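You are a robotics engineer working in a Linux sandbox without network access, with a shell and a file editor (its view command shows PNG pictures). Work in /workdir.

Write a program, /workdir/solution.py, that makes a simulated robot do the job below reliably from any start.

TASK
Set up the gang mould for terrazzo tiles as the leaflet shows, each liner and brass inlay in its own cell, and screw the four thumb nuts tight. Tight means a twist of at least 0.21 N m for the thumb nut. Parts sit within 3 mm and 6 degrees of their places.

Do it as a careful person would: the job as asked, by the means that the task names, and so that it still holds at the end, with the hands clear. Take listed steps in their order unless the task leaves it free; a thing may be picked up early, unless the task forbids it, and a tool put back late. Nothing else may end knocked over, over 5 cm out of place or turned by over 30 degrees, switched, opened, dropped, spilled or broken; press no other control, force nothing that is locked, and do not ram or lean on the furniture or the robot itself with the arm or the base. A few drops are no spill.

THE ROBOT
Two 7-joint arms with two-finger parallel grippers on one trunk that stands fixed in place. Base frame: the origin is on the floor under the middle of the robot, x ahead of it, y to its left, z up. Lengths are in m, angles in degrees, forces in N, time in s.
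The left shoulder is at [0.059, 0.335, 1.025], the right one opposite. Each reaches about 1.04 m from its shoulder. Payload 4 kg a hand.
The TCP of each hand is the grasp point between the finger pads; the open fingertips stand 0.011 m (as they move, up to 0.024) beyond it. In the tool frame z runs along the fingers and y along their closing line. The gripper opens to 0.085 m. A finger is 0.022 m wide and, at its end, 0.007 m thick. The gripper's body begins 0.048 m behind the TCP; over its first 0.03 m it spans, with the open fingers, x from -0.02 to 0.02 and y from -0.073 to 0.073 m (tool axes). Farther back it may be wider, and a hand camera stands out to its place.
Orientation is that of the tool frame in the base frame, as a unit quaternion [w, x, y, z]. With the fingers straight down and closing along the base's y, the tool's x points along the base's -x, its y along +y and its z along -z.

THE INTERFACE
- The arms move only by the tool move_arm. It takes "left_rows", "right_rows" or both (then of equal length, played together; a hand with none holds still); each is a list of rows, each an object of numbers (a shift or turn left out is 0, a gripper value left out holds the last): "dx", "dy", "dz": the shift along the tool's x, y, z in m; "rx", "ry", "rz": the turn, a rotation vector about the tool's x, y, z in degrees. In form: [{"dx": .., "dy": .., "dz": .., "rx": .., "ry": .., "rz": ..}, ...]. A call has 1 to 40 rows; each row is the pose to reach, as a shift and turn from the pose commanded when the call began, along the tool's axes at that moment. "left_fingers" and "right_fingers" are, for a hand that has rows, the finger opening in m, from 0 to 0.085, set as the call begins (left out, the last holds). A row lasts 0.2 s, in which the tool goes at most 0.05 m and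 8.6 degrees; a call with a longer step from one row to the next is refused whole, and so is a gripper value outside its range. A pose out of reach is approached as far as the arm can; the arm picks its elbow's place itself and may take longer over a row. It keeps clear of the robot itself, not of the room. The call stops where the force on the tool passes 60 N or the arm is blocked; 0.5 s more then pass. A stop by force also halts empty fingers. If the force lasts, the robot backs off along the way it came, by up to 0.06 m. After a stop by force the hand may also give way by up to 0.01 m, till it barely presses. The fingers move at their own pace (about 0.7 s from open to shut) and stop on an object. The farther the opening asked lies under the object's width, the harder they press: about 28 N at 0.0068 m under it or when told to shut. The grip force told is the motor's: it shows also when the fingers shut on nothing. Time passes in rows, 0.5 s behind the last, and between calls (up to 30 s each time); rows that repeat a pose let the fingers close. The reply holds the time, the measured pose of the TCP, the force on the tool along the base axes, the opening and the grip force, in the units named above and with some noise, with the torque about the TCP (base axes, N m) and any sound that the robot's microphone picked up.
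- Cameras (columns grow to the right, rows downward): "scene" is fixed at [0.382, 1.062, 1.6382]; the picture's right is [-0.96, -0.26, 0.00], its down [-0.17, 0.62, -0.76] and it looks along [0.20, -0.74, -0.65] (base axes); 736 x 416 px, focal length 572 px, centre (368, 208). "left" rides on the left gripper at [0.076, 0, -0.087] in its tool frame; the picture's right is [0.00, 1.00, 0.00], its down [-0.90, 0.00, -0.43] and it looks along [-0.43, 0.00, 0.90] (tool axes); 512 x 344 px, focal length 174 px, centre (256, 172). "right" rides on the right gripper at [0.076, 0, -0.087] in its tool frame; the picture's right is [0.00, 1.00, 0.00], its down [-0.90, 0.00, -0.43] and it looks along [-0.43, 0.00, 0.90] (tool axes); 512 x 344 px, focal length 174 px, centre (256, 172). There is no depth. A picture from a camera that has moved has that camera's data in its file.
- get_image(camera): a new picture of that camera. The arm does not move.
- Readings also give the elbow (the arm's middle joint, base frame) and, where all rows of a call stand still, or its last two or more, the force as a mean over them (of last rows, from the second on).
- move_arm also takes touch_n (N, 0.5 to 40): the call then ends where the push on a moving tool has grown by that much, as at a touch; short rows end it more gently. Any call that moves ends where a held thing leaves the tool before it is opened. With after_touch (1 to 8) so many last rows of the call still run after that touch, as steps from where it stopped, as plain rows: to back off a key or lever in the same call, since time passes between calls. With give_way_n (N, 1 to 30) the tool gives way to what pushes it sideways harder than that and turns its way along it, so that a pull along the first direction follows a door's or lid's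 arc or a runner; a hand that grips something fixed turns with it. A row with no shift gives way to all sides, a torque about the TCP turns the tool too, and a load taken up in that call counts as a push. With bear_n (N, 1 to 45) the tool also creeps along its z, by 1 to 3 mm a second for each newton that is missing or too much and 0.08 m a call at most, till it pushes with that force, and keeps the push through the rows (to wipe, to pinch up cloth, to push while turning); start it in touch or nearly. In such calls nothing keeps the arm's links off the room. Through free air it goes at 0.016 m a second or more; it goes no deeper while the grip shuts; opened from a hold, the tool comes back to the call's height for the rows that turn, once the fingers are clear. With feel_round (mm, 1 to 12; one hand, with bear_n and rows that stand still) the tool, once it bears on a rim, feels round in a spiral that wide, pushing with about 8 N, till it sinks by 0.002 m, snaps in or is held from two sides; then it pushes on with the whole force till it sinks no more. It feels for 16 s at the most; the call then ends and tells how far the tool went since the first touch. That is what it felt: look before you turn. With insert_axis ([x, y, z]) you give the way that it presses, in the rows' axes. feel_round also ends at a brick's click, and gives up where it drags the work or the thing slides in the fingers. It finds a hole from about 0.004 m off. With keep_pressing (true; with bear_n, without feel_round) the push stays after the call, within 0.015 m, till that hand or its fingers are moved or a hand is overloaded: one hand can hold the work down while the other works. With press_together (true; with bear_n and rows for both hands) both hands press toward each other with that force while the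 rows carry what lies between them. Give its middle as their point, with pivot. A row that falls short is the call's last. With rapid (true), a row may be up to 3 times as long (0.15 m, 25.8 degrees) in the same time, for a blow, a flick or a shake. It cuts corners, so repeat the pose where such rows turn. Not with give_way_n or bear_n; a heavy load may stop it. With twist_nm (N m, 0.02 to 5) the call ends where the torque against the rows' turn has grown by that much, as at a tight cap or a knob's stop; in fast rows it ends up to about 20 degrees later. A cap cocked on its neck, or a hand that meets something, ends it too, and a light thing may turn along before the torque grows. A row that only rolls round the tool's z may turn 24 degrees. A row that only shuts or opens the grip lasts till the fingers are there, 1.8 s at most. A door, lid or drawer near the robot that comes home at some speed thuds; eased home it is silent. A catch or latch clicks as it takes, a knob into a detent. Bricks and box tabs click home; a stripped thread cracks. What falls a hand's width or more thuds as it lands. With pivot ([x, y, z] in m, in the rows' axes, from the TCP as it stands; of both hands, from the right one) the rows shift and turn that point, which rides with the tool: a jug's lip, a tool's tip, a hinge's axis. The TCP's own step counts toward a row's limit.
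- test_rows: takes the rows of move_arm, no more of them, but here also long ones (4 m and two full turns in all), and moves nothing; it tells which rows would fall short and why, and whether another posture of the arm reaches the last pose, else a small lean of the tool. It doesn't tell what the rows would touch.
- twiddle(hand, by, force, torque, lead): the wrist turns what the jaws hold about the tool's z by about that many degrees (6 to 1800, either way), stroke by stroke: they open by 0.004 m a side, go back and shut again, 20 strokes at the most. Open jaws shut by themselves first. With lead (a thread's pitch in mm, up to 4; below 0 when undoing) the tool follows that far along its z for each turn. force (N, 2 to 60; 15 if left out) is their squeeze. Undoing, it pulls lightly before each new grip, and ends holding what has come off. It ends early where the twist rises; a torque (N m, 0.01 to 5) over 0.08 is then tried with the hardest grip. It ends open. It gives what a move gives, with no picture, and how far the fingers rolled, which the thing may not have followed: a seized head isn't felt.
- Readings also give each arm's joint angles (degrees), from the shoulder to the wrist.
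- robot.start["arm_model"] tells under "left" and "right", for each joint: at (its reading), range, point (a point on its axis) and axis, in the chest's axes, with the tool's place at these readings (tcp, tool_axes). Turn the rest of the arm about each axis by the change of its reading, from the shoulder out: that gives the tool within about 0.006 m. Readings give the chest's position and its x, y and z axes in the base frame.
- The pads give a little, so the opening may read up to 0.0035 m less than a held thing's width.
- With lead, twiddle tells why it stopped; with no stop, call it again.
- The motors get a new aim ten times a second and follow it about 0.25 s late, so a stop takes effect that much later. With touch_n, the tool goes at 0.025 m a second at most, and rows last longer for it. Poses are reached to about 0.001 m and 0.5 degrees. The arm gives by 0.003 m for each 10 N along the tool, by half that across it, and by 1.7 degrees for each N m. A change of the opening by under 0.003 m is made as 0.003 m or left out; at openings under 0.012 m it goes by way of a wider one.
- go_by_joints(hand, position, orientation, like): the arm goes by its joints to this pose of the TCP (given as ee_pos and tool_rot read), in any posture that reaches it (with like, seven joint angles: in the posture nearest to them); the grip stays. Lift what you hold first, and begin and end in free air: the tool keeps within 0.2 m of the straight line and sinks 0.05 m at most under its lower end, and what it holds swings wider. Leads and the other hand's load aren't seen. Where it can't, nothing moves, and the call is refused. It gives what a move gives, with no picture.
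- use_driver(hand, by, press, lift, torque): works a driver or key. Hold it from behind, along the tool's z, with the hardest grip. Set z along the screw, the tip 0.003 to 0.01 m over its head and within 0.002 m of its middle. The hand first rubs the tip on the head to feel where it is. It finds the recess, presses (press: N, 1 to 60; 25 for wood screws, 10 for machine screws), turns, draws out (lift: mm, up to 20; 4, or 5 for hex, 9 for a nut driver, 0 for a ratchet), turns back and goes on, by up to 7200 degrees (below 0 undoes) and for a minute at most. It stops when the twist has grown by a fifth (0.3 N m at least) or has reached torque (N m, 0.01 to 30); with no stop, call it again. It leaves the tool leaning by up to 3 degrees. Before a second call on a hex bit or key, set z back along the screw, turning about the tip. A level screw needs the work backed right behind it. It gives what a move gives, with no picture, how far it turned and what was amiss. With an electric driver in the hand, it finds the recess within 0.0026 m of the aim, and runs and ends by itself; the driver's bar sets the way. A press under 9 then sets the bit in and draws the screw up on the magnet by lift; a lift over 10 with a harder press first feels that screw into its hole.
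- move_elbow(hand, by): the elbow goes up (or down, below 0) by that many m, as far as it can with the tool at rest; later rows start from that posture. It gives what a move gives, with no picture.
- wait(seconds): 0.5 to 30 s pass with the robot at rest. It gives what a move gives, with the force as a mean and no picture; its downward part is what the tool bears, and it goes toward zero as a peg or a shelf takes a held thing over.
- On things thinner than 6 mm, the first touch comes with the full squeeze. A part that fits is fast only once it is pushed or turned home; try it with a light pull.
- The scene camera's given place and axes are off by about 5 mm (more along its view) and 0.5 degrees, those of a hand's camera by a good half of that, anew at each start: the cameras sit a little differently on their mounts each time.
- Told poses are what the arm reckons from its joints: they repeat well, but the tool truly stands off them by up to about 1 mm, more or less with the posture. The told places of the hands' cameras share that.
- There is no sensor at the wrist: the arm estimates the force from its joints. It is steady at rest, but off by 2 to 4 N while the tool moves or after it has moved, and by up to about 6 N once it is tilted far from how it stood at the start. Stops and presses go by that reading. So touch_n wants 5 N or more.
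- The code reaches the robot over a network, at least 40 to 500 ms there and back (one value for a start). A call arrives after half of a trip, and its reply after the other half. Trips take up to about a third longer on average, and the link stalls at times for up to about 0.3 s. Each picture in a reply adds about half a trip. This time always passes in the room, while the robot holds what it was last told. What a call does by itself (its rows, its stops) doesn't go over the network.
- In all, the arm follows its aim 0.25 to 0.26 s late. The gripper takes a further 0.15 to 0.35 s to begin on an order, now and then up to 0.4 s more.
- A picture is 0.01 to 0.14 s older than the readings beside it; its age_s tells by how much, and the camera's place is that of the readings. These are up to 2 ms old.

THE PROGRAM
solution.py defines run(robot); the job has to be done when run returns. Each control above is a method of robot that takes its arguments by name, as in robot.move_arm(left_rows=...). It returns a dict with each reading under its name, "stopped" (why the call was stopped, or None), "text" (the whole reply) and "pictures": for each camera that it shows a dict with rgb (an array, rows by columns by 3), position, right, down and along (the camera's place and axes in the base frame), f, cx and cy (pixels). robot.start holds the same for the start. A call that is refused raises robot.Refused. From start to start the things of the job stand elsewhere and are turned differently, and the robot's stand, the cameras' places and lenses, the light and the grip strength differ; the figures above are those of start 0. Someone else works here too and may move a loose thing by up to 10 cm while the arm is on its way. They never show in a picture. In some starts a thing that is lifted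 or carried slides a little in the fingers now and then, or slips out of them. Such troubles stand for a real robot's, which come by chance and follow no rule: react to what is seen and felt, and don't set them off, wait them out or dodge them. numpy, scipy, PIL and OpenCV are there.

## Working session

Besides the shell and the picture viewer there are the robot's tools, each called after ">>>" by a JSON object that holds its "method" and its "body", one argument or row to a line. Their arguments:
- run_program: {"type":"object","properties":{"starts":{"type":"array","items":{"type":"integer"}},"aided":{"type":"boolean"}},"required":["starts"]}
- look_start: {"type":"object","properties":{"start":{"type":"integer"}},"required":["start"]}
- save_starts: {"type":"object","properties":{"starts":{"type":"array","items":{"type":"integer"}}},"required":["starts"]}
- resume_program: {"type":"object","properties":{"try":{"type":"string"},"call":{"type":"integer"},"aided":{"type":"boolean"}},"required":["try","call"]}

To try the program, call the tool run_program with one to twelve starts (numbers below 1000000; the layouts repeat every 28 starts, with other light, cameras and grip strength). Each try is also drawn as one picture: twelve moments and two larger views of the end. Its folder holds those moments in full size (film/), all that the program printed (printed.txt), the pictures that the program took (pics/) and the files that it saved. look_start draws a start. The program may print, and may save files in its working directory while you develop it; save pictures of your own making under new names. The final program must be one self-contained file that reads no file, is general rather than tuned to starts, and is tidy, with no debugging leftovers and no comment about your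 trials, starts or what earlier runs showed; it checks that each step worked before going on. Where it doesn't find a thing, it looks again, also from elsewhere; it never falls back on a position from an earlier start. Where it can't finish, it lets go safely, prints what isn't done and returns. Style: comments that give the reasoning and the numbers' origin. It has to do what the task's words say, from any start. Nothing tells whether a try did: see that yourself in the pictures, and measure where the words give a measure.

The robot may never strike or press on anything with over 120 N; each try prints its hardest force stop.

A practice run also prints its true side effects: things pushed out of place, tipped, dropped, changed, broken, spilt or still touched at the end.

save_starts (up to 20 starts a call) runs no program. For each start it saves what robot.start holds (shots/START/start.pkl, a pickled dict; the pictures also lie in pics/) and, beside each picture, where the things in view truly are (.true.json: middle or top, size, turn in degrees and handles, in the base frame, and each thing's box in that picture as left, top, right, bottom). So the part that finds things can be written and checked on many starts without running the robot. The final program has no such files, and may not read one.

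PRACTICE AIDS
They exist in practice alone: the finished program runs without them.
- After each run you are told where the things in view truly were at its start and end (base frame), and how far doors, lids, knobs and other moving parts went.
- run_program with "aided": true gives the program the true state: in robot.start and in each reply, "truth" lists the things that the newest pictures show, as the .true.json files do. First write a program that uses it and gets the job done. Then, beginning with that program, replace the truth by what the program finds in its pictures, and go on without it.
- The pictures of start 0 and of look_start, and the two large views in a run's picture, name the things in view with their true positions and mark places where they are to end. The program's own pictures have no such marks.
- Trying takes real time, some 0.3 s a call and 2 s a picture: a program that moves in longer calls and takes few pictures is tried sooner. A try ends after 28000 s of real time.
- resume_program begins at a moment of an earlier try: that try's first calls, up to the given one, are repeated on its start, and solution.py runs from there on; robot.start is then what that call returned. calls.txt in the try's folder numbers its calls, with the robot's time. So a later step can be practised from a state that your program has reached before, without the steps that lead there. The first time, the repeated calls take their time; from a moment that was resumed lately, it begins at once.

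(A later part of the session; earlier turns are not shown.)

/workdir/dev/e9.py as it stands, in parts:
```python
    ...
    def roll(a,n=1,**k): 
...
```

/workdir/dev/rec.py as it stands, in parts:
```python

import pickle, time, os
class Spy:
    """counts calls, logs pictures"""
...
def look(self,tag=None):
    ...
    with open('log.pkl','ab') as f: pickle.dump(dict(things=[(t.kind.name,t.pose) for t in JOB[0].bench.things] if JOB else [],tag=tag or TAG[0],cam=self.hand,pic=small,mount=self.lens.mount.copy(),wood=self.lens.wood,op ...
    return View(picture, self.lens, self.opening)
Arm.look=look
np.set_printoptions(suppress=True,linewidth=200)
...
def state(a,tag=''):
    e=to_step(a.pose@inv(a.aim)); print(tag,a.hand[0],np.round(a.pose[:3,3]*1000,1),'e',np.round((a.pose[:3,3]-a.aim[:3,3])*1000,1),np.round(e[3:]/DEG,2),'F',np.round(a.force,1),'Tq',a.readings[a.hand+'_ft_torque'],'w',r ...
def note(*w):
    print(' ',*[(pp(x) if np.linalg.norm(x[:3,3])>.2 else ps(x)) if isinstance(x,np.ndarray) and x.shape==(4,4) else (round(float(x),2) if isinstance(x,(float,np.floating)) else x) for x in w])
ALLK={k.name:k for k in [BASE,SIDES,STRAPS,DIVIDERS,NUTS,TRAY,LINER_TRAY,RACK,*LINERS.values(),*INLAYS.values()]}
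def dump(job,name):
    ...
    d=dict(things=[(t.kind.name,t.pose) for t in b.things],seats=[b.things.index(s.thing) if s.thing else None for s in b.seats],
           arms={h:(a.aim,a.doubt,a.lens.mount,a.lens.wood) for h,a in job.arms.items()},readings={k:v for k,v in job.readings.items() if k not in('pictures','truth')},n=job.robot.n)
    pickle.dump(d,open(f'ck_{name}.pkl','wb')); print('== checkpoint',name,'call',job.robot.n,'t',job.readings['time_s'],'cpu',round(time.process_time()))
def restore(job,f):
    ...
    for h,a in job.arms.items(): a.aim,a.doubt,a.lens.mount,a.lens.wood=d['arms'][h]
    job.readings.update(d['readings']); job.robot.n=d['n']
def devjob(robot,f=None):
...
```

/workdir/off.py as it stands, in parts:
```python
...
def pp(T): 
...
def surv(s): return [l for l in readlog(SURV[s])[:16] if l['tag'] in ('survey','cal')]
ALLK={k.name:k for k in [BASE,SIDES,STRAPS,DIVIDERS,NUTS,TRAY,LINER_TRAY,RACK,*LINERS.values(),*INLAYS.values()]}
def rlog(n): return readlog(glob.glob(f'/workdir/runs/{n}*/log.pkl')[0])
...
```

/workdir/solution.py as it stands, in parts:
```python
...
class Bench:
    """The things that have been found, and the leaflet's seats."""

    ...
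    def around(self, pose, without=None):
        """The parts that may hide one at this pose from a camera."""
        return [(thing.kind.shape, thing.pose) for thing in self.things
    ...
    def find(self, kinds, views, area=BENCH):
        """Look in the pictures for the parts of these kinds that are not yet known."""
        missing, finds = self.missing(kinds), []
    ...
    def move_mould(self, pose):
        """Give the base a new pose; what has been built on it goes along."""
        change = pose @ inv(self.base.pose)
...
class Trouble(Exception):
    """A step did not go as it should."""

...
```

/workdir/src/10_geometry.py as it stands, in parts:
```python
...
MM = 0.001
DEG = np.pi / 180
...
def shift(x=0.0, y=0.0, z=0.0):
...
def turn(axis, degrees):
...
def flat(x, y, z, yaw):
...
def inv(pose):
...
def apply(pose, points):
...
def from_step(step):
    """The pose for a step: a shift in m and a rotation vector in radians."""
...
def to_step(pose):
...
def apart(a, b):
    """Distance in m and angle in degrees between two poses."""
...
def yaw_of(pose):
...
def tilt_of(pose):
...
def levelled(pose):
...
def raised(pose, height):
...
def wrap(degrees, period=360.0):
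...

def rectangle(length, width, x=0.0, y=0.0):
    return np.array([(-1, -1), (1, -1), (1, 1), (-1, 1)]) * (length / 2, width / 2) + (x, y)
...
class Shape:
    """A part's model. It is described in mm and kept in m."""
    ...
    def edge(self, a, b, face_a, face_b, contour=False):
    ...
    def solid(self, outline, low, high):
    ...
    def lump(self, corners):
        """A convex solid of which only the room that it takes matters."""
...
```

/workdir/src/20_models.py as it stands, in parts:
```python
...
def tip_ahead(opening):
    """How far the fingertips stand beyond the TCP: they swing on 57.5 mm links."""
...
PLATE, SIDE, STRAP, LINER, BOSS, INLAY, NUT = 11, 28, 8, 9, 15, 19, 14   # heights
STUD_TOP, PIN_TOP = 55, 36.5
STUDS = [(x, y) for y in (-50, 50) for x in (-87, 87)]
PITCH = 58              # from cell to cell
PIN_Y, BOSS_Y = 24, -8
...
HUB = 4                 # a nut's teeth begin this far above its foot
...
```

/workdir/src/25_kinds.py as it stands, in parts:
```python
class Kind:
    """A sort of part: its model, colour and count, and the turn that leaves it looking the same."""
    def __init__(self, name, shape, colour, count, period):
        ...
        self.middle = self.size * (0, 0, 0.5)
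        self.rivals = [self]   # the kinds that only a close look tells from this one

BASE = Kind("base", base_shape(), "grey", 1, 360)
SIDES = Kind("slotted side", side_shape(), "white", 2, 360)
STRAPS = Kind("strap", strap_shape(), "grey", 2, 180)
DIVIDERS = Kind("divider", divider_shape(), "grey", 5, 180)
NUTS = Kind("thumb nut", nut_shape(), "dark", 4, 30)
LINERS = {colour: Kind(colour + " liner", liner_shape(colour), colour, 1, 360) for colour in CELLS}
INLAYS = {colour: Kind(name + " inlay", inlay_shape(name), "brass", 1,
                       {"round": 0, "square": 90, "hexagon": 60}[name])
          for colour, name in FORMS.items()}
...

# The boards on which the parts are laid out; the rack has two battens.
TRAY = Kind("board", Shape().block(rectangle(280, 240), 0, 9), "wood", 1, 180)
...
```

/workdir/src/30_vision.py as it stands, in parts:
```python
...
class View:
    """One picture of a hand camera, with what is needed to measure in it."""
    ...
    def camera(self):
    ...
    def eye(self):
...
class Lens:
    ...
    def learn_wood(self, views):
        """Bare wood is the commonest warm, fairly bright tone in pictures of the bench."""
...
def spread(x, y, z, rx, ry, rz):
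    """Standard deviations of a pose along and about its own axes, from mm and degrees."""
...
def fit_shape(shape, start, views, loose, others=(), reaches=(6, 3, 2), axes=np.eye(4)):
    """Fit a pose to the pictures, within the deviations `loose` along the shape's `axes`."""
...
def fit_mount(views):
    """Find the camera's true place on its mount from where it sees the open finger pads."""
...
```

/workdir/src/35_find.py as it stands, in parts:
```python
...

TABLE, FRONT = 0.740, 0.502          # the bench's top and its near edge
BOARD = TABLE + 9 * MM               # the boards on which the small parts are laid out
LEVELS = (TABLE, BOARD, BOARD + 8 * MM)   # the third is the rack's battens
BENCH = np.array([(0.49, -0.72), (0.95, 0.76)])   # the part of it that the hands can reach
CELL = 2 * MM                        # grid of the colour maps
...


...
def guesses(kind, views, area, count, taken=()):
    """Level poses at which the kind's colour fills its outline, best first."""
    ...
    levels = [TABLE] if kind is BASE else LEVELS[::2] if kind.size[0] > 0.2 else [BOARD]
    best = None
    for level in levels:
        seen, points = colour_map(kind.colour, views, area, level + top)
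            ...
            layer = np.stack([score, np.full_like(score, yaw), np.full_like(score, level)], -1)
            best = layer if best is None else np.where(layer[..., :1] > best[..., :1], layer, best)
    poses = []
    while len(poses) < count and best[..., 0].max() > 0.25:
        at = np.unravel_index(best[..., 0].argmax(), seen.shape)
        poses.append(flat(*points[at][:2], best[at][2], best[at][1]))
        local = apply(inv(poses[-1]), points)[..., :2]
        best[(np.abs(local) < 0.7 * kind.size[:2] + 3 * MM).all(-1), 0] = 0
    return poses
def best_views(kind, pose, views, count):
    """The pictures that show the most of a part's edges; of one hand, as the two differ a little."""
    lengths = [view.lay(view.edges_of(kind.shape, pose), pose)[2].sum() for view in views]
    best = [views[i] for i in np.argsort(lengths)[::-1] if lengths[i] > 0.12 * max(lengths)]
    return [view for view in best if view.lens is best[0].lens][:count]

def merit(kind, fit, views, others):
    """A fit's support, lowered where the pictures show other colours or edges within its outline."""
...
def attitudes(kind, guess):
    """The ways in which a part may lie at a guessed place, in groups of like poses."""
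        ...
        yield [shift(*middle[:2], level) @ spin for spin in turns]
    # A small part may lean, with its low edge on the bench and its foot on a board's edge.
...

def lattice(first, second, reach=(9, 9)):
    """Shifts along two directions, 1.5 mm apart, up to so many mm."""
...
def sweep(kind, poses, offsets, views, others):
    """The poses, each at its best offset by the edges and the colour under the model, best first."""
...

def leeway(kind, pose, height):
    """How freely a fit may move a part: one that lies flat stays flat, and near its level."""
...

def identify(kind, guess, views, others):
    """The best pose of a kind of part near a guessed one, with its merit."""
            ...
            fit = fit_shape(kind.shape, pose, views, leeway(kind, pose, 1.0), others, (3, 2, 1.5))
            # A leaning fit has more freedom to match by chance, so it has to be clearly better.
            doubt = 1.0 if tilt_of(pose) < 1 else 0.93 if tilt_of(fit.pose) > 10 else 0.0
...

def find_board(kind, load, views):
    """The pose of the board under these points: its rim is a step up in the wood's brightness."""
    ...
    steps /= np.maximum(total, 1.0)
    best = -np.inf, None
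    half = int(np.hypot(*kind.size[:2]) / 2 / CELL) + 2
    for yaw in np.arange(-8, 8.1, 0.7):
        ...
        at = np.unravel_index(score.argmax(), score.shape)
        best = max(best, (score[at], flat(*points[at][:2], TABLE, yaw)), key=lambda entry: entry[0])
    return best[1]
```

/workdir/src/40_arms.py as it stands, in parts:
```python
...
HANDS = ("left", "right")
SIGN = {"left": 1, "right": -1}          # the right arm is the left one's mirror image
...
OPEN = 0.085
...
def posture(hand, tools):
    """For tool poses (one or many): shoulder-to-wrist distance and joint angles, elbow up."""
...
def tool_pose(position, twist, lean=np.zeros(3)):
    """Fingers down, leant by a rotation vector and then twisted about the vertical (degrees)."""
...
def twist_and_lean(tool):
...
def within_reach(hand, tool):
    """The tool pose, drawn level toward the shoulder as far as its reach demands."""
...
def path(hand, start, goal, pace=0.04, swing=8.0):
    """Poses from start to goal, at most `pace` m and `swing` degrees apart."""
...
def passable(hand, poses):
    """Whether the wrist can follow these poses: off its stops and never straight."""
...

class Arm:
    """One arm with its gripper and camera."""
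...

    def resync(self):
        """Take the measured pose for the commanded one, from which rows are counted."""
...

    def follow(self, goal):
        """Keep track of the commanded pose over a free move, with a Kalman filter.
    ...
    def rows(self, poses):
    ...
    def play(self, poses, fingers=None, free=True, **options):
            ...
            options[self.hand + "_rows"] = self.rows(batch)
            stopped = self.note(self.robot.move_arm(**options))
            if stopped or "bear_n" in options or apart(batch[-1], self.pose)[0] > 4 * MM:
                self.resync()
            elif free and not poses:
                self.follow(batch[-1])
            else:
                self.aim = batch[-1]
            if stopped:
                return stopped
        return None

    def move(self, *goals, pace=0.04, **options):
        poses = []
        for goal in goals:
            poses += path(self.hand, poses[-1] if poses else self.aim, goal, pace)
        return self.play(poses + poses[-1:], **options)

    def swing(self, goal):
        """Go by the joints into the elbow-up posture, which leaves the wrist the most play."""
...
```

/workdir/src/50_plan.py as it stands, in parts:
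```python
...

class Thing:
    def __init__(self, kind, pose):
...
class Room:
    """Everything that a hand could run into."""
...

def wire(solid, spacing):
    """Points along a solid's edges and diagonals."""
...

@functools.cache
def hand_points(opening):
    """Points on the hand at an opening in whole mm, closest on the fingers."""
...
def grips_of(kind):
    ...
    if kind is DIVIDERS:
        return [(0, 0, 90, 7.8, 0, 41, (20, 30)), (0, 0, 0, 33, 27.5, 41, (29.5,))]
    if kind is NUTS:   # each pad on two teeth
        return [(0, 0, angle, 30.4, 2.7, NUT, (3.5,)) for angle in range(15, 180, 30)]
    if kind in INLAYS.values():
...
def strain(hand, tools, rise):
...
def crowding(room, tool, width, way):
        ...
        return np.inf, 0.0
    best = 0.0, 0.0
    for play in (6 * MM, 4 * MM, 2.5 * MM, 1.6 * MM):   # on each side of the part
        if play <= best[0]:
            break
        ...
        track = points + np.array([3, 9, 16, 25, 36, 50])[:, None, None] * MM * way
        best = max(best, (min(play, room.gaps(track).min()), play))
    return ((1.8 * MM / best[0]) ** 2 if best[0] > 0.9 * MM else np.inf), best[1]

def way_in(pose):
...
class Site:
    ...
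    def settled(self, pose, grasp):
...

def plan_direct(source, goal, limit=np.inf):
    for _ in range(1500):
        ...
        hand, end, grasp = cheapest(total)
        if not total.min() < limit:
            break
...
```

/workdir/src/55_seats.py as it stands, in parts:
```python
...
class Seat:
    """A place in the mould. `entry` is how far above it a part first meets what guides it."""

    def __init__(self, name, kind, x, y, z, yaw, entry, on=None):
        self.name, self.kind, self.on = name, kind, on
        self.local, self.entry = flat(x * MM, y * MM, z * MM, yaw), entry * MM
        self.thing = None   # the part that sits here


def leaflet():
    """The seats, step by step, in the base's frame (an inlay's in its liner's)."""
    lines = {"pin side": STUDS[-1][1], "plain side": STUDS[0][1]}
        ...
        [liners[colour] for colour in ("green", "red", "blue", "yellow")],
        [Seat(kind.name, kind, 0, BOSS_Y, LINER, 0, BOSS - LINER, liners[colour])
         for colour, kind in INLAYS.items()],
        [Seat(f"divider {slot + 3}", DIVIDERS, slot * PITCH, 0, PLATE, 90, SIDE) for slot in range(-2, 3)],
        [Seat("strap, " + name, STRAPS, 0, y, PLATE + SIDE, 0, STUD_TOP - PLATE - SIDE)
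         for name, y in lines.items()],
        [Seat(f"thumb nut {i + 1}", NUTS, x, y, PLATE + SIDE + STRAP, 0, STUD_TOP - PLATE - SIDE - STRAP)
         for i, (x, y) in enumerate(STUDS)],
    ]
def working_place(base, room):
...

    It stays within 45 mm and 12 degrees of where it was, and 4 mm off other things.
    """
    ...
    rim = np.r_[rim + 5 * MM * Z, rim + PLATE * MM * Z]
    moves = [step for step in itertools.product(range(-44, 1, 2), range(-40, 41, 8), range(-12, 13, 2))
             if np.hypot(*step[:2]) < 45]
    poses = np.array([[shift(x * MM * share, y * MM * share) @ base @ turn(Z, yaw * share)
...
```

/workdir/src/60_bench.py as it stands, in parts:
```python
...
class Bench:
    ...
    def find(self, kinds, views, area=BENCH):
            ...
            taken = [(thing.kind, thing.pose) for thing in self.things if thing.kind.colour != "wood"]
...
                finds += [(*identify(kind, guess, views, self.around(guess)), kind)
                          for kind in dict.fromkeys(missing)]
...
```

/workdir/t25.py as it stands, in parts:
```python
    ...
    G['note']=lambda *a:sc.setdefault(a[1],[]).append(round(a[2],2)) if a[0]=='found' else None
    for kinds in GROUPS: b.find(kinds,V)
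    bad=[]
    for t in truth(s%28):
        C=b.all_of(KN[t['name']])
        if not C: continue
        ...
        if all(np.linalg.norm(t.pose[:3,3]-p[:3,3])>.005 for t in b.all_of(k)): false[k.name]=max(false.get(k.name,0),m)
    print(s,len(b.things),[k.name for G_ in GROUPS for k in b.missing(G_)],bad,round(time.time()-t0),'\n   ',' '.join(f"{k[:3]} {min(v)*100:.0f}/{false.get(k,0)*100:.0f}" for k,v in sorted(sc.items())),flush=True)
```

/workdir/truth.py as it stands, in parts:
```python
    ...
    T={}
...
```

View /workdir/v/a.png

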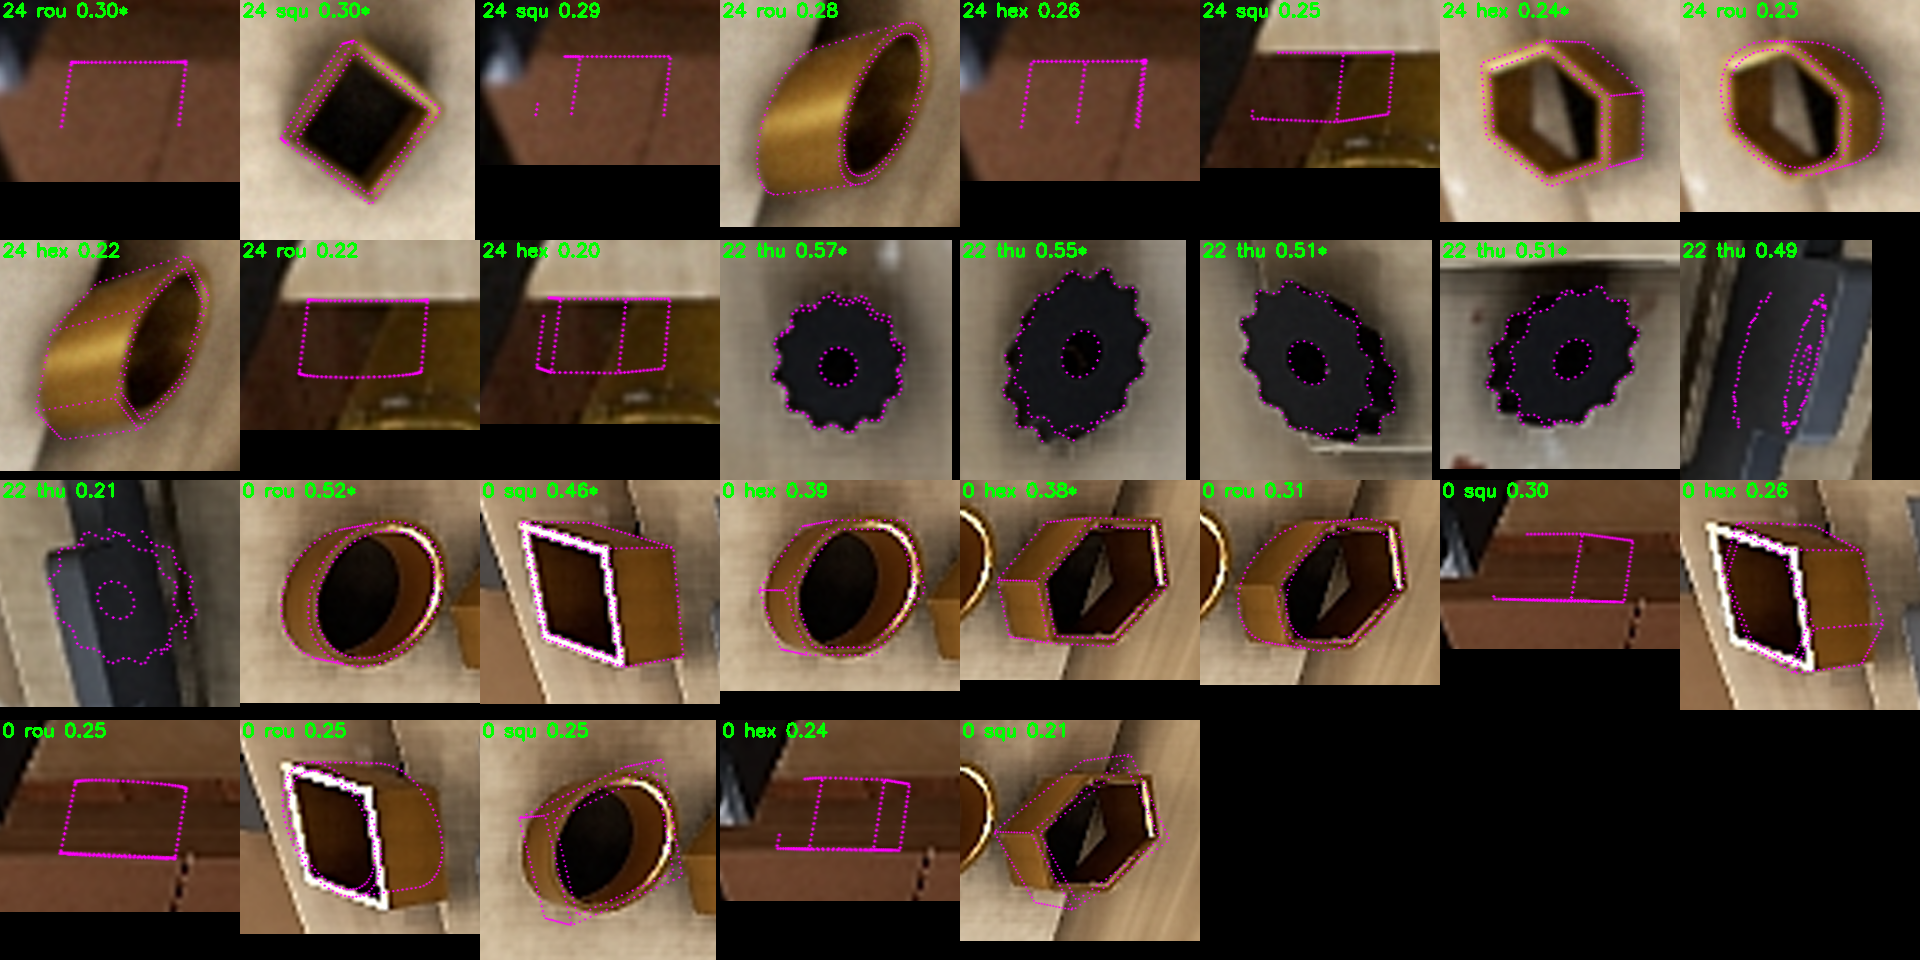

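```bash
cd /workdir; python3 - <<'E'
# Room and wire move up next to the finder, which now needs them
p='src/50_plan.py'; s=open(p).read()
a=s.index("class Thing:"); b=s.index("@functools.cache\ndef hand_points")
block=s[a:b]; s=s[:a]+s[b:]
open(p,'w').write(s)
wire=block[block.index("def wire"):]; block=block[:block.index("def wire")]
p='src/10_geometry.py'; s=open(p).read()
s=s.replace("def rectangle(",wire+"def rectangle(")
open(p,'w').write(s)
p='src/25_kinds.py'; s=open(p).read()
s=s.replace('''        self.rivals = [self] ''','''        self.skin = np.concatenate([wire(solid, self.size.max() / 14) for solid in shape.solids])
        self.rivals = [self] ''')
s+='''CRADLE = Kind("cradle", Shape().solid(rectangle(60, 4, 0, 6.5), 0, 8).solid(rectangle(60, 4, 0, -6.5), 0, 8),
              "wood", 5, 180)

TABLE, FRONT = 0.740, 0.502          # the bench's top and its near edge
BOARD = TABLE + 9 * MM               # the top of the boards


'''+block.rstrip()+'''

    def bears(self, kind, pose):
        """Whether a part can rest in this pose: sunk into nothing, and borne on all sides."""
        points = apply(pose, kind.skin)
        gaps = self.gaps(points)
        feet = (points[gaps < 3 * MM, :2] / MM).astype(np.float32)
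        if gaps.min() < -4 * MM or not len(feet):
            return False
        middle = apply(pose, kind.middle)[:2] / MM
        return cv2.pointPolygonTest(cv2.convexHull(feet), middle.tolist(), True) > -4
'''
open(p,'w').write(s)
p='src/35_find.py'; s=open(p).read()
s=s.replace('''TABLE, FRONT = 0.740, 0.502          # the bench's top and its near edge
BOARD = TABLE + 9 * MM               # the boards on which the small parts are laid out
''','')
s=s.replace("def identify(kind, guess, views, others):","def identify(kind, guess, views, others, room):")
a=s.index("            # A leaning fit has more"); b=s.index("def find_board")
s=s[:a]+'''            score, pose = merit(kind, fit, views, others), fit.pose
            if tilt_of(pose) < 1:
                # Depth is what pictures tell worst: slide along the sight line onto the level.
                sight = pose[:3, 3] - views[0].eye
                pose = shift(*sight * (poses[0][2, 3] - pose[2, 3]) / sight[2]) @ levelled(pose)
            else:   # a leaning fit has more freedom to match by chance
                score *= 0.93 * (tilt_of(pose) > 10)
            finds.append((score * (0.6 if room and not room.bears(kind, pose) else 1.0), pose))
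    return max(finds, key=lambda entry: entry[0])


'''+s[b:]
open(p,'w').write(s)
p='src/60_bench.py'; s=open(p).read()
s=s.replace('''            for guess in guesses(missing[0], views, area, len(missing) + 4, taken):
                finds += [(*identify(kind, guess, views, self.around(guess)), kind)''','''            room = self.room() if self.all_of(TRAY) else None   # of no use without the boards
            for guess in guesses(missing[0], views, area, len(missing) + 4, taken):
                finds += [(*identify(kind, guess, views, self.around(guess), room), kind)''')
open(p,'w').write(s)
s=open('t25.py').read()
s=s.replace("    for kinds in GROUPS: b.find(kinds,V)","    for kinds in GROUPS:\n        b.find(kinds,V)\n        if DIVIDERS in kinds: b.find_boards(V)\n    print([(t.kind.name,pp(t.pose)[:22]) for t in b.things if t.kind.colour!='wood' and not b.room(t).bears(t.kind,t.pose)])")
open('t25.py','w').write(s)
E
(python3 t25.py 0 1 2 3 7 8 > o1.txt &  python3 t25.py 11 13 14 19 22 24 > o2.txt; wait); cat o1.txt o2.txt
```

```text
[]
0 24 [] [('blue liner', 3.7, 0, 0)] 21 
    bas 33/3 blu 56/8 div 25/5 gre 40/0 hex 38/39 red 45/0 rou 52/31 slo 48/10 squ 46/25 str 49/5 thu 34/21 yel 44/0
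[]
1 24 [] [] 22 
    bas 36/2 blu 43/9 div 26/11 gre 44/6 hex 39/32 red 51/0 rou 46/34 slo 55/11 squ 42/22 str 50/9 thu 28/21 yel 54/0
[('blue liner', '[568.49 102.38 740.00]')]
2 24 [] [('blue liner', 9.9, 0, 0), ('square inlay', 1.5, 30, 25)] 22 
    bas 35/2 blu 55/8 div 23/7 gre 53/0 hex 38/31 red 43/0 rou 40/30 slo 48/3 squ 43/27 str 49/10 thu 48/21 yel 54/0
[]
3 24 [] [] 19 
    bas 29/3 blu 40/8 div 26/7 gre 57/0 hex 33/33 red 47/0 rou 42/29 slo 46/5 squ 37/23 str 37/14 thu 35/17 yel 42/0
[]
7 24 [] [] 20 
    bas 32/2 blu 45/7 div 24/4 gre 49/0 hex 37/28 red 45/0 rou 38/35 slo 46/9 squ 43/21 str 47/5 thu 30/28 yel 46/0
[]
8 24 [] [] 20 
    bas 35/3 blu 43/7 div 28/7 gre 48/0 hex 38/38 red 50/0 rou 48/32 slo 50/4 squ 42/22 str 37/9 thu 49/15 yel 49/0
[('strap', '[742.84 441.90 757.00]')]
11 24 [] [('round inlay', 3.8, 0, 0)] 22 
    bas 36/2 blu 55/9 div 28/6 gre 42/0 hex 44/40 red 47/0 rou 49/33 slo 53/5 squ 46/25 str 55/8 thu 54/28 yel 54/0
[]
13 24 [] [('clamp strap', 3.8, 0, 0), ('slotted side', 3.3, 0, 0)] 22 
    bas 27/3 blu 38/8 div 24/9 gre 43/0 hex 38/23 red 45/0 rou 33/30 slo 51/8 squ 39/22 str 39/8 thu 48/26 yel 44/0
[]
14 24 [] [] 21 
    bas 31/2 blu 48/8 div 27/10 gre 41/0 hex 44/40 red 53/0 rou 50/40 slo 46/11 squ 40/26 str 45/8 thu 49/26 yel 48/0
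[]
19 24 [] [('square inlay', 8.6, 0, 0)] 19 
    bas 23/2 blu 47/7 div 22/8 gre 54/0 hex 37/28 red 45/0 rou 37/32 slo 60/12 squ 34/26 str 38/8 thu 32/31 yel 41/0
[]
22 24 [] [] 20 
    bas 22/2 blu 45/9 div 30/7 gre 41/0 hex 36/40 red 45/0 rou 50/29 slo 45/9 squ 46/26 str 47/5 thu 51/29 yel 40/4
[('slotted side', '[759.07 418.04 757.00]')]
24 24 [] [('round inlay', 3.6, 25, 22), ('slotted side', 1.8, 0, 5), ('square inlay', 8.6, 0, 0)] 21 
    bas 28/2 blu 52/6 div 28/6 gre 41/0 hex 24/22 red 48/0 rou 28/23 slo 19/9 squ 30/18 str 41/4 thu 41/13 yel 48/0
```

```bash
cd /workdir; python3 - <<'E'
p='src/25_kinds.py'; s=open(p).read()
a=s.index("# The boards on which"); b=s.index("CRADLE =")
s=s[:a]+'''# The boards on which the parts are laid out (taken to reach into the bench, so that a depth
# in them counts from their top). The rack has two battens; each divider stands in a cradle.
TRAY = Kind("board", Shape().solid(rectangle(280, 240), -20, 9), "wood", 1, 180)
LINER_TRAY = Kind("liner board", Shape().solid(rectangle(100, 310), -20, 9), "wood", 1, 180)
RACK = Kind("rack", Shape().solid(rectangle(280, 240), -20, 9).solid(rectangle(11, 228, -52), 9, 17)
            .solid(rectangle(11, 228, 52), 9, 17), "wood", 1, 180)
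'''+s[b:]
open(p,'w').write(s)
p='src/35_find.py'; s=open(p).read()
s=s.replace('''                pose = shift(*sight * (poses[0][2, 3] - pose[2, 3]) / sight[2]) @ levelled(pose)
''','''                rise = min(np.array(LEVELS) - pose[2, 3], key=abs)
                pose = shift(*sight * rise / sight[2]) @ levelled(pose)
''')
open(p,'w').write(s)
E
(python3 t25.py 0 1 2 3 7 8 > o1.txt &  python3 t25.py 11 13 14 19 22 24 > o2.txt; wait); cat o1.txt o2.txt | grep -v '^\[\]'; python3 -c "
from truth import truth
for t in truth(24):
    if 'side' in t['name'] or 'strap' in t['name']: print(t)" | cut -c1-170
```

```text
0 24 [] [] 19 
    bas 33/3 blu 56/8 div 25/5 gre 40/0 hex 38/39 red 45/0 rou 52/31 slo 48/10 squ 46/25 str 49/5 thu 34/21 yel 44/0
1 24 [] [] 22 
    bas 36/2 blu 43/9 div 26/11 gre 44/6 hex 39/32 red 51/0 rou 46/34 slo 55/11 squ 42/22 str 50/9 thu 28/21 yel 54/0
2 24 [] [('square inlay', 1.5, 30, 25)] 21 
    bas 35/2 blu 55/8 div 23/7 gre 53/0 hex 38/31 red 43/0 rou 40/30 slo 48/3 squ 43/27 str 49/10 thu 48/21 yel 54/0
3 24 [] [] 19 
    bas 29/3 blu 40/8 div 26/7 gre 57/0 hex 33/33 red 47/0 rou 42/29 slo 46/5 squ 37/23 str 37/14 thu 35/17 yel 42/0
7 24 [] [] 21 
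    bas 32/2 blu 45/7 div 24/4 gre 49/0 hex 37/28 red 45/0 rou 38/35 slo 46/9 squ 43/21 str 47/5 thu 30/28 yel 46/0
8 24 [] [] 20 
    bas 35/3 blu 43/7 div 28/7 gre 48/0 hex 38/38 red 50/0 rou 48/32 slo 50/4 squ 42/22 str 37/9 thu 49/15 yel 49/0
[('strap', '[742.84 441.90 757.00]')]
11 24 [] [] 20 
    bas 36/2 blu 55/9 div 28/6 gre 42/0 hex 44/40 red 47/0 rou 49/33 slo 53/5 squ 46/25 str 55/8 thu 54/28 yel 54/0
13 24 [] [('clamp strap', 3.8, 0, 0), ('slotted side', 3.3, 0, 0)] 22 
    bas 27/3 blu 38/8 div 24/9 gre 43/0 hex 38/23 red 45/0 rou 33/30 slo 51/8 squ 39/22 str 39/8 thu 48/26 yel 44/0
14 24 [] [] 21 
    bas 31/2 blu 48/8 div 27/10 gre 41/0 hex 44/40 red 53/0 rou 50/40 slo 46/11 squ 40/26 str 45/8 thu 49/26 yel 48/0
19 24 [] [] 19 
    bas 23/2 blu 47/7 div 22/8 gre 54/0 hex 37/28 red 45/0 rou 37/32 slo 60/12 squ 34/26 str 38/8 thu 32/31 yel 41/0
22 24 [] [] 20 
    bas 22/2 blu 45/9 div 30/7 gre 41/0 hex 36/40 red 45/0 rou 50/29 slo 45/9 squ 46/26 str 47/5 thu 51/29 yel 40/4
[('slotted side', '[759.07 418.04 757.00]')]
24 24 [] [('round inlay', 3.6, 25, 22), ('slotted side', 1.8, 0, 5)] 21 
    bas 28/2 blu 52/6 div 28/6 gre 41/0 hex 24/22 red 48/0 rou 28/23 slo 19/9 squ 29/18 str 41/4 thu 41/13 yel 48/0
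{'name': 'clamp strap', 'centre': [0.686, 0.535, 0.761], 'size': [0.256, 0.03, 0.008], 'yaw': 1.0, 'tilt': 0, 'foot_top_z': [0.757, 0.765], 'box': [335, 142, 364, 211]}
{'name': 'clamp strap', 'centre': [0.687, 0.478, 0.761], 'size': [0.256, 0.03, 0.008], 'yaw': 1.0, 'tilt': 0, 'foot_top_z': [0.757, 0.765], 'box': [306, 143, 334, 241]}
{'name': 'slotted side', 'centre': [0.69, 0.363, 0.771], 'size': [0.256, 0.03, 0.028], 'yaw': 1.0, 'tilt': 0, 'foot_top_z': [0.757, 0.785], 'box': [260, 145, 277, 248]}
{'name': 'slotted side', 'centre': [0.758, 0.417, 0.77], 'size': [0.256, 0.03, 0.028], 'yaw': -176.0, 'tilt': 5, 'foot_top_z': [0.744, 0.796], 'box': [282, 177, 301, 262]
```

```bash
cd /workdir; python3 - <<'E'
p='src/10_geometry.py'; s=open(p).read()
s=s.rstrip()+'''

    def join(self, other, pose):
        """Add another shape's edges and solids at a pose."""
        samples = other.samples.copy()
        samples[:, :12] = (samples[:, :12].reshape(-1, 4, 3) @ pose[:3, :3].T).reshape(-1, 12)
        samples[:, :3] += pose[:3, 3]
        self.samples = np.r_[self.samples, samples]
        for solid in other.solids:
            self.lump(apply(pose, solid.corners) / MM)
        return self
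'''
open(p,'w').write(s)

p='src/35_find.py'; s=open(p).read()
a=s.index("    # A small part may lean,"); b=s.index("def lattice")
s=s[:a]+'''    if kind in (SIDES, STRAPS):   # a bar that lies off centre tips over one of the rack's battens
        yield [shift(*middle[:2], LEVELS[2]) @ spin @ turn(Y, lean) for lean in (-5, 5) for spin in turns]
    # A small part may lean, with its low edge on the bench and its foot on a board's edge.
    for lean in () if kind.size[0] > 0.07 else (13,) if kind.size[0] > 0.04 else (19, 30, 42):
        poses = [shift(*middle[:2]) @ turn(axis, lean) @ shift(*-kind.middle) @ spin
                 for axis in (X, -X, Y, -Y) for spin in turns]
        yield [raised(pose, TABLE - apply(pose, kind.corners)[:, 2].min()) for pose in poses]


'''+s[b:]
a=s.index("def leeway"); b=s.index("def find_board")
s=s[:a]+'''def settle(kind, start, views, others, room, height):
    """Fit a resting part from a start; `height` (mm) is the doubt about its level. Gives merit and pose."""
    level, spin = tilt_of(start) < 1, 6 if kind.period else 0.01
    loose = spread(3, 3, height, 0.05, 0.05, spin) if level else spread(3, 3, 1.5, 6, 6, spin)
    fit = fit_shape(kind.shape, start, views, loose, others, (3, 2, 1.5))
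    score, pose = merit(kind, fit, views, others), fit.pose
    if level:   # depth is what pictures tell worst: slide along the sight line onto a level
        sight = pose[:3, 3] - views[0].eye
        rise = min(np.r_[LEVELS, start[2, 3]] - pose[2, 3], key=abs)
        pose = shift(*sight * rise / sight[2]) @ levelled(pose)
    else:       # a leaning fit has more freedom to match by chance
        score *= 0.93 if tilt_of(pose) > 0.55 * tilt_of(start) else 0.0
    return score * (0.6 if room and not room.bears(kind, pose) else 1.0), pose


def best(finds):
    return max(finds, key=lambda find: find[0])


def identify(kind, guess, views, others, room):
    """The best pose of a kind of part near a guessed one, with its merit."""
    views, finds = best_views(kind, guess, views, 3), [(0.0, guess)]
    for poses in attitudes(kind, guess) if views else ():
        finds += [settle(kind, pose, views, others, room, 1.0)
                  for pose in sweep(kind, poses, lattice(X, Y), views, others)[:2]]
    return best(finds)


def follow_up(kind, pose, view, others, room):
    """A resting part's pose in a new picture. A bar moved along itself looks much the same."""
    offsets = lattice(*levelled(pose)[:3, :2].T, (105 if kind.size[0] > 0.1 else 9, 9))
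    score, near = settle(kind, pose, [view], others, room, 0.3)
    swept = sweep(kind, [pose], offsets, [view], others)[0]
    return best([(score * HABIT, near), settle(kind, swept, [view], others, room, 0.3)])


'''+s[b:]
s=s.replace("FOUND = 0.12                         # least merit of a true find\n","FOUND = 0.14                         # least merit of a true find\nHABIT = 1.15                         # how much better a new reading must fit than the old one\n")
s=s.replace("    best = None\n    for level in levels:","    peaks = None\n    for level in levels:")
s=s.replace("best = layer if best is None else np.where(layer[..., :1] > best[..., :1], layer, best)","peaks = layer if peaks is None else np.where(layer[..., :1] > peaks[..., :1], layer, peaks)")
s=s.replace("and best[..., 0].max()","and peaks[..., 0].max()").replace("np.unravel_index(best[..., 0].argmax()","np.unravel_index(peaks[..., 0].argmax()").replace("best[at][2], best[at][1]","peaks[at][2], peaks[at][1]").replace("        best[(np.abs(local)","        peaks[(np.abs(local)")
s=s.replace('''    best = [views[i] for i in np.argsort(lengths)[::-1] if lengths[i] > 0.12 * max(lengths)]
    return [view for view in best if view.lens is best[0].lens][:count]''','''    good = [views[i] for i in np.argsort(lengths)[::-1] if lengths[i] > 0.12 * max(lengths)]
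    return [view for view in good if view.lens is good[0].lens][:count]''')
s=s.replace("    best = -np.inf, None\n","    finds = []\n").replace('''        best = max(best, (score[at], flat(*points[at][:2], TABLE, yaw)), key=lambda entry: entry[0])
    return best[1]''','''        finds.append((score[at], flat(*points[at][:2], TABLE, yaw)))
    return best(finds)[1]''')
open(p,'w').write(s)

p='src/40_arms.py'; s=open(p).read()
a=s.index("    def resync"); b=s.index("    def follow")
s=s[:a]+'''    def resync(self, aim=None):
        """Rows count from the commanded pose; where a call has lost track of it, take a guess."""
        self.aim, self.doubt = self.pose if aim is None else aim, np.diag((3 * self.STICK) ** 2)

'''+s[b:]
a=s.index("            stopped = self.note(self.robot.move_arm(**options))"); b=s.index("    def move(")
s=s[:a]+'''            stopped = self.note(self.robot.move_arm(**options))
            if stopped and "touch_n" in options:   # the command stays on the way, abreast of the tool
                self.resync(abreast([self.aim] + batch, self.pose[:3, 3]))
            elif stopped or "bear_n" in options:
                self.resync()
            elif max(apart(batch[-1], self.pose) / np.array([5 * MM, 4])) > 1:
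                self.resync()
                stopped = "the arm fell short"
            elif free and not poses:
                self.follow(batch[-1])
            else:
                self.aim = batch[-1]
            if stopped:
                return stopped
        return None

'''+s[b:]
s=s.replace('''class Arm:''','''def abreast(poses, point):
    """The pose on the way through the poses that is nearest to a point."""
    way = [a @ from_step(share * to_step(inv(a) @ b))
           for a, b in zip(poses, poses[1:]) for share in np.linspace(0, 1, 21)]
    return min(way, key=lambda pose: np.linalg.norm(pose[:3, 3] - point))


class Arm:''')
open(p,'w').write(s)

p='src/50_plan.py'; s=open(p).read()
s=s.replace("(0, 0, 0, 33, 27.5, 41, (29.5,))","(0, 0, 0, 32.5, 27, 41, (29.5,))").replace("(0, 0, angle, 30.4, 2.7, NUT, (3.5,))","(0, 0, angle, 30, HUB, NUT, (3.5,))")
s=s.replace('''    best = 0.0, 0.0
    for play in (6 * MM, 4 * MM, 2.5 * MM, 1.6 * MM):   # on each side of the part
        if play <= best[0]:''','''    choice = 0.0, 0.0
    for play in (6 * MM, 4 * MM, 2.5 * MM, 1.6 * MM):   # on each side of the part
        if play <= choice[0]:''').replace("best = max(best, (min(play,","choice = max(choice, (min(play,").replace("return ((1.8 * MM / best[0]) ** 2 if best[0] > 0.9 * MM else np.inf), best[1]","return ((1.8 * MM / choice[0]) ** 2 if choice[0] > 0.9 * MM else np.inf), choice[1]")
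s=s.replace('''def plan_direct(source, goal, limit=np.inf):''','''def plan_direct(source, goal):''').replace("if not total.min() < limit:","if not np.isfinite(total.min()):")
s=s.rstrip()+'''


def plan_landing(hand, start, grip, width, targets, rise, room):
    """The best target for a part that is in the hand already, and the fingers' play there."""
    tools = np.array(targets) @ grip
    costs, finds = strain(hand, tools, rise), []
    for i in np.argsort(costs)[:np.isfinite(costs).sum()]:
        cost, play = crowding(room, tools[i], width, Z)
        if np.isfinite(cost) and passable(hand, path(hand, start, raised(tools[i], 0.05))):
            finds.append((-cost - costs[i] - apart(start, tools[i])[1] / 90, targets[i], play))
    return best(finds)[1:] if finds else None


STROKE = 120   # degrees: four of a nut's teeth, so that the pads meet them alike each time


def plan_strokes(place, room):
    """Hand and tool pose (in the nut's frame) at which a clockwise stroke begins."""
    step = 10
    site = Site(NUTS, [place @ turn(Z, -angle) for angle in range(0, 360, step)], room)
    arc = np.arange(STROKE // step + 1)
    for _ in range(300):
        total = np.max([np.roll(site.costs, -i, 1) for i in arc], 0) + 3 * site.grasps.costs
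        hand, first, grasp = cheapest(total)
        if not np.isfinite(total.min()):
            break
        poses = (first + arc) % len(site.poses)
        if all([site.settled(pose, grasp) for pose in poses]):
            if passable(HANDS[hand], [site.tool(pose, grasp) for pose in poses]):
                return HANDS[hand], inv(place) @ site.tool(first, grasp)
            site.costs[hand, first, grasp] = np.inf
    return None
'''
open(p,'w').write(s)

p='src/55_seats.py'; s=open(p).read()
s=s.replace('''    """A place in the mould. `entry` is how far above it a part first meets what guides it."""

    def __init__(self, name, kind, x, y, z, yaw, entry, on=None):
        self.name, self.kind, self.on = name, kind, on
        self.local, self.entry = flat(x * MM, y * MM, z * MM, yaw), entry * MM
''','''    """A place in the mould.

    `entry` is how far above it a part first meets what guides it, and `rest` how far above
    it the hand may have to leave the part.
    """

    def __init__(self, name, kind, x, y, z, yaw, entry, rest=0.0, on=None):
        self.name, self.kind, self.on = name, kind, on
        self.local, self.entry, self.rest = flat(x * MM, y * MM, z * MM, yaw), entry * MM, rest * MM
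''')
s=s.replace("BOSS - LINER, liners[colour])","BOSS - LINER, on=liners[colour])")
s=s.replace('''        [Seat("strap, " + name, STRAPS, 0, y, PLATE + SIDE, 0, STUD_TOP - PLATE - SIDE)
''','''        # A strap is so thin that the fingertips may land on the side before it does.
        [Seat("strap, " + name, STRAPS, 0, y, PLATE + SIDE, 0, STUD_TOP - PLATE - SIDE, 2.2)
''')
s=s.replace('''        [Seat(f"thumb nut {i + 1}", NUTS, x, y, PLATE + SIDE + STRAP, 0, STUD_TOP - PLATE - SIDE - STRAP)
''','''        # A nut sinks by 1.7 mm over the stud's tapered end; from there on it has to be turned.
        [Seat(f"thumb nut {i + 1}", NUTS, x, y, TOP, 0, STUD_TOP - TOP, STUD_TOP - TOP - 1.7)
''')
s=s.replace("if np.hypot(*step[:2]) < 45]","if np.hypot(*step[:2]) < 43]").replace("range(-44, 1, 2)","range(-42, 1, 2)").replace("within 45 mm","within 43 mm")
open(p,'w').write(s)
p='src/20_models.py'; s=open(p).read()
s=s.replace("STUD_TOP, PIN_TOP = 55, 36.5\n","STUD_TOP, PIN_TOP = 55, 36.5\nTOP = PLATE + SIDE + STRAP   # where the nuts bear\n")
open(p,'w').write(s)
E
cat > src/60_bench.py <<'E'


# ---------------------------------------------------------------------------
# What lies on the bench
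# ---------------------------------------------------------------------------

# Kinds of one colour and size are looked for together, and the large ones first.
LARGE = [[BASE], [SIDES], [STRAPS], *([kind] for kind in LINERS.values()), [DIVIDERS]]
SMALL = [list(INLAYS.values()), [NUTS]]


class Trouble(Exception):
    """A step did not go as it should."""


@functools.cache
def mould_with(seats):
    """The base and the parts in these seats as one body."""
    shape = Shape().join(BASE.shape, np.eye(4))
    for seat in seats:
        shape.join(seat.kind.shape, seat.local)
    return Kind("mould", shape, BASE.colour, 1, 360)


class Bench:
    """The things that have been found, and the leaflet's seats."""

    def __init__(self):
        self.things, self.steps = [], leaflet()
        self.seats = [seat for step in self.steps for seat in step]

    def all_of(self, *kinds):
        return [thing for thing in self.things if thing.kind in kinds]

    def missing(self, kinds):
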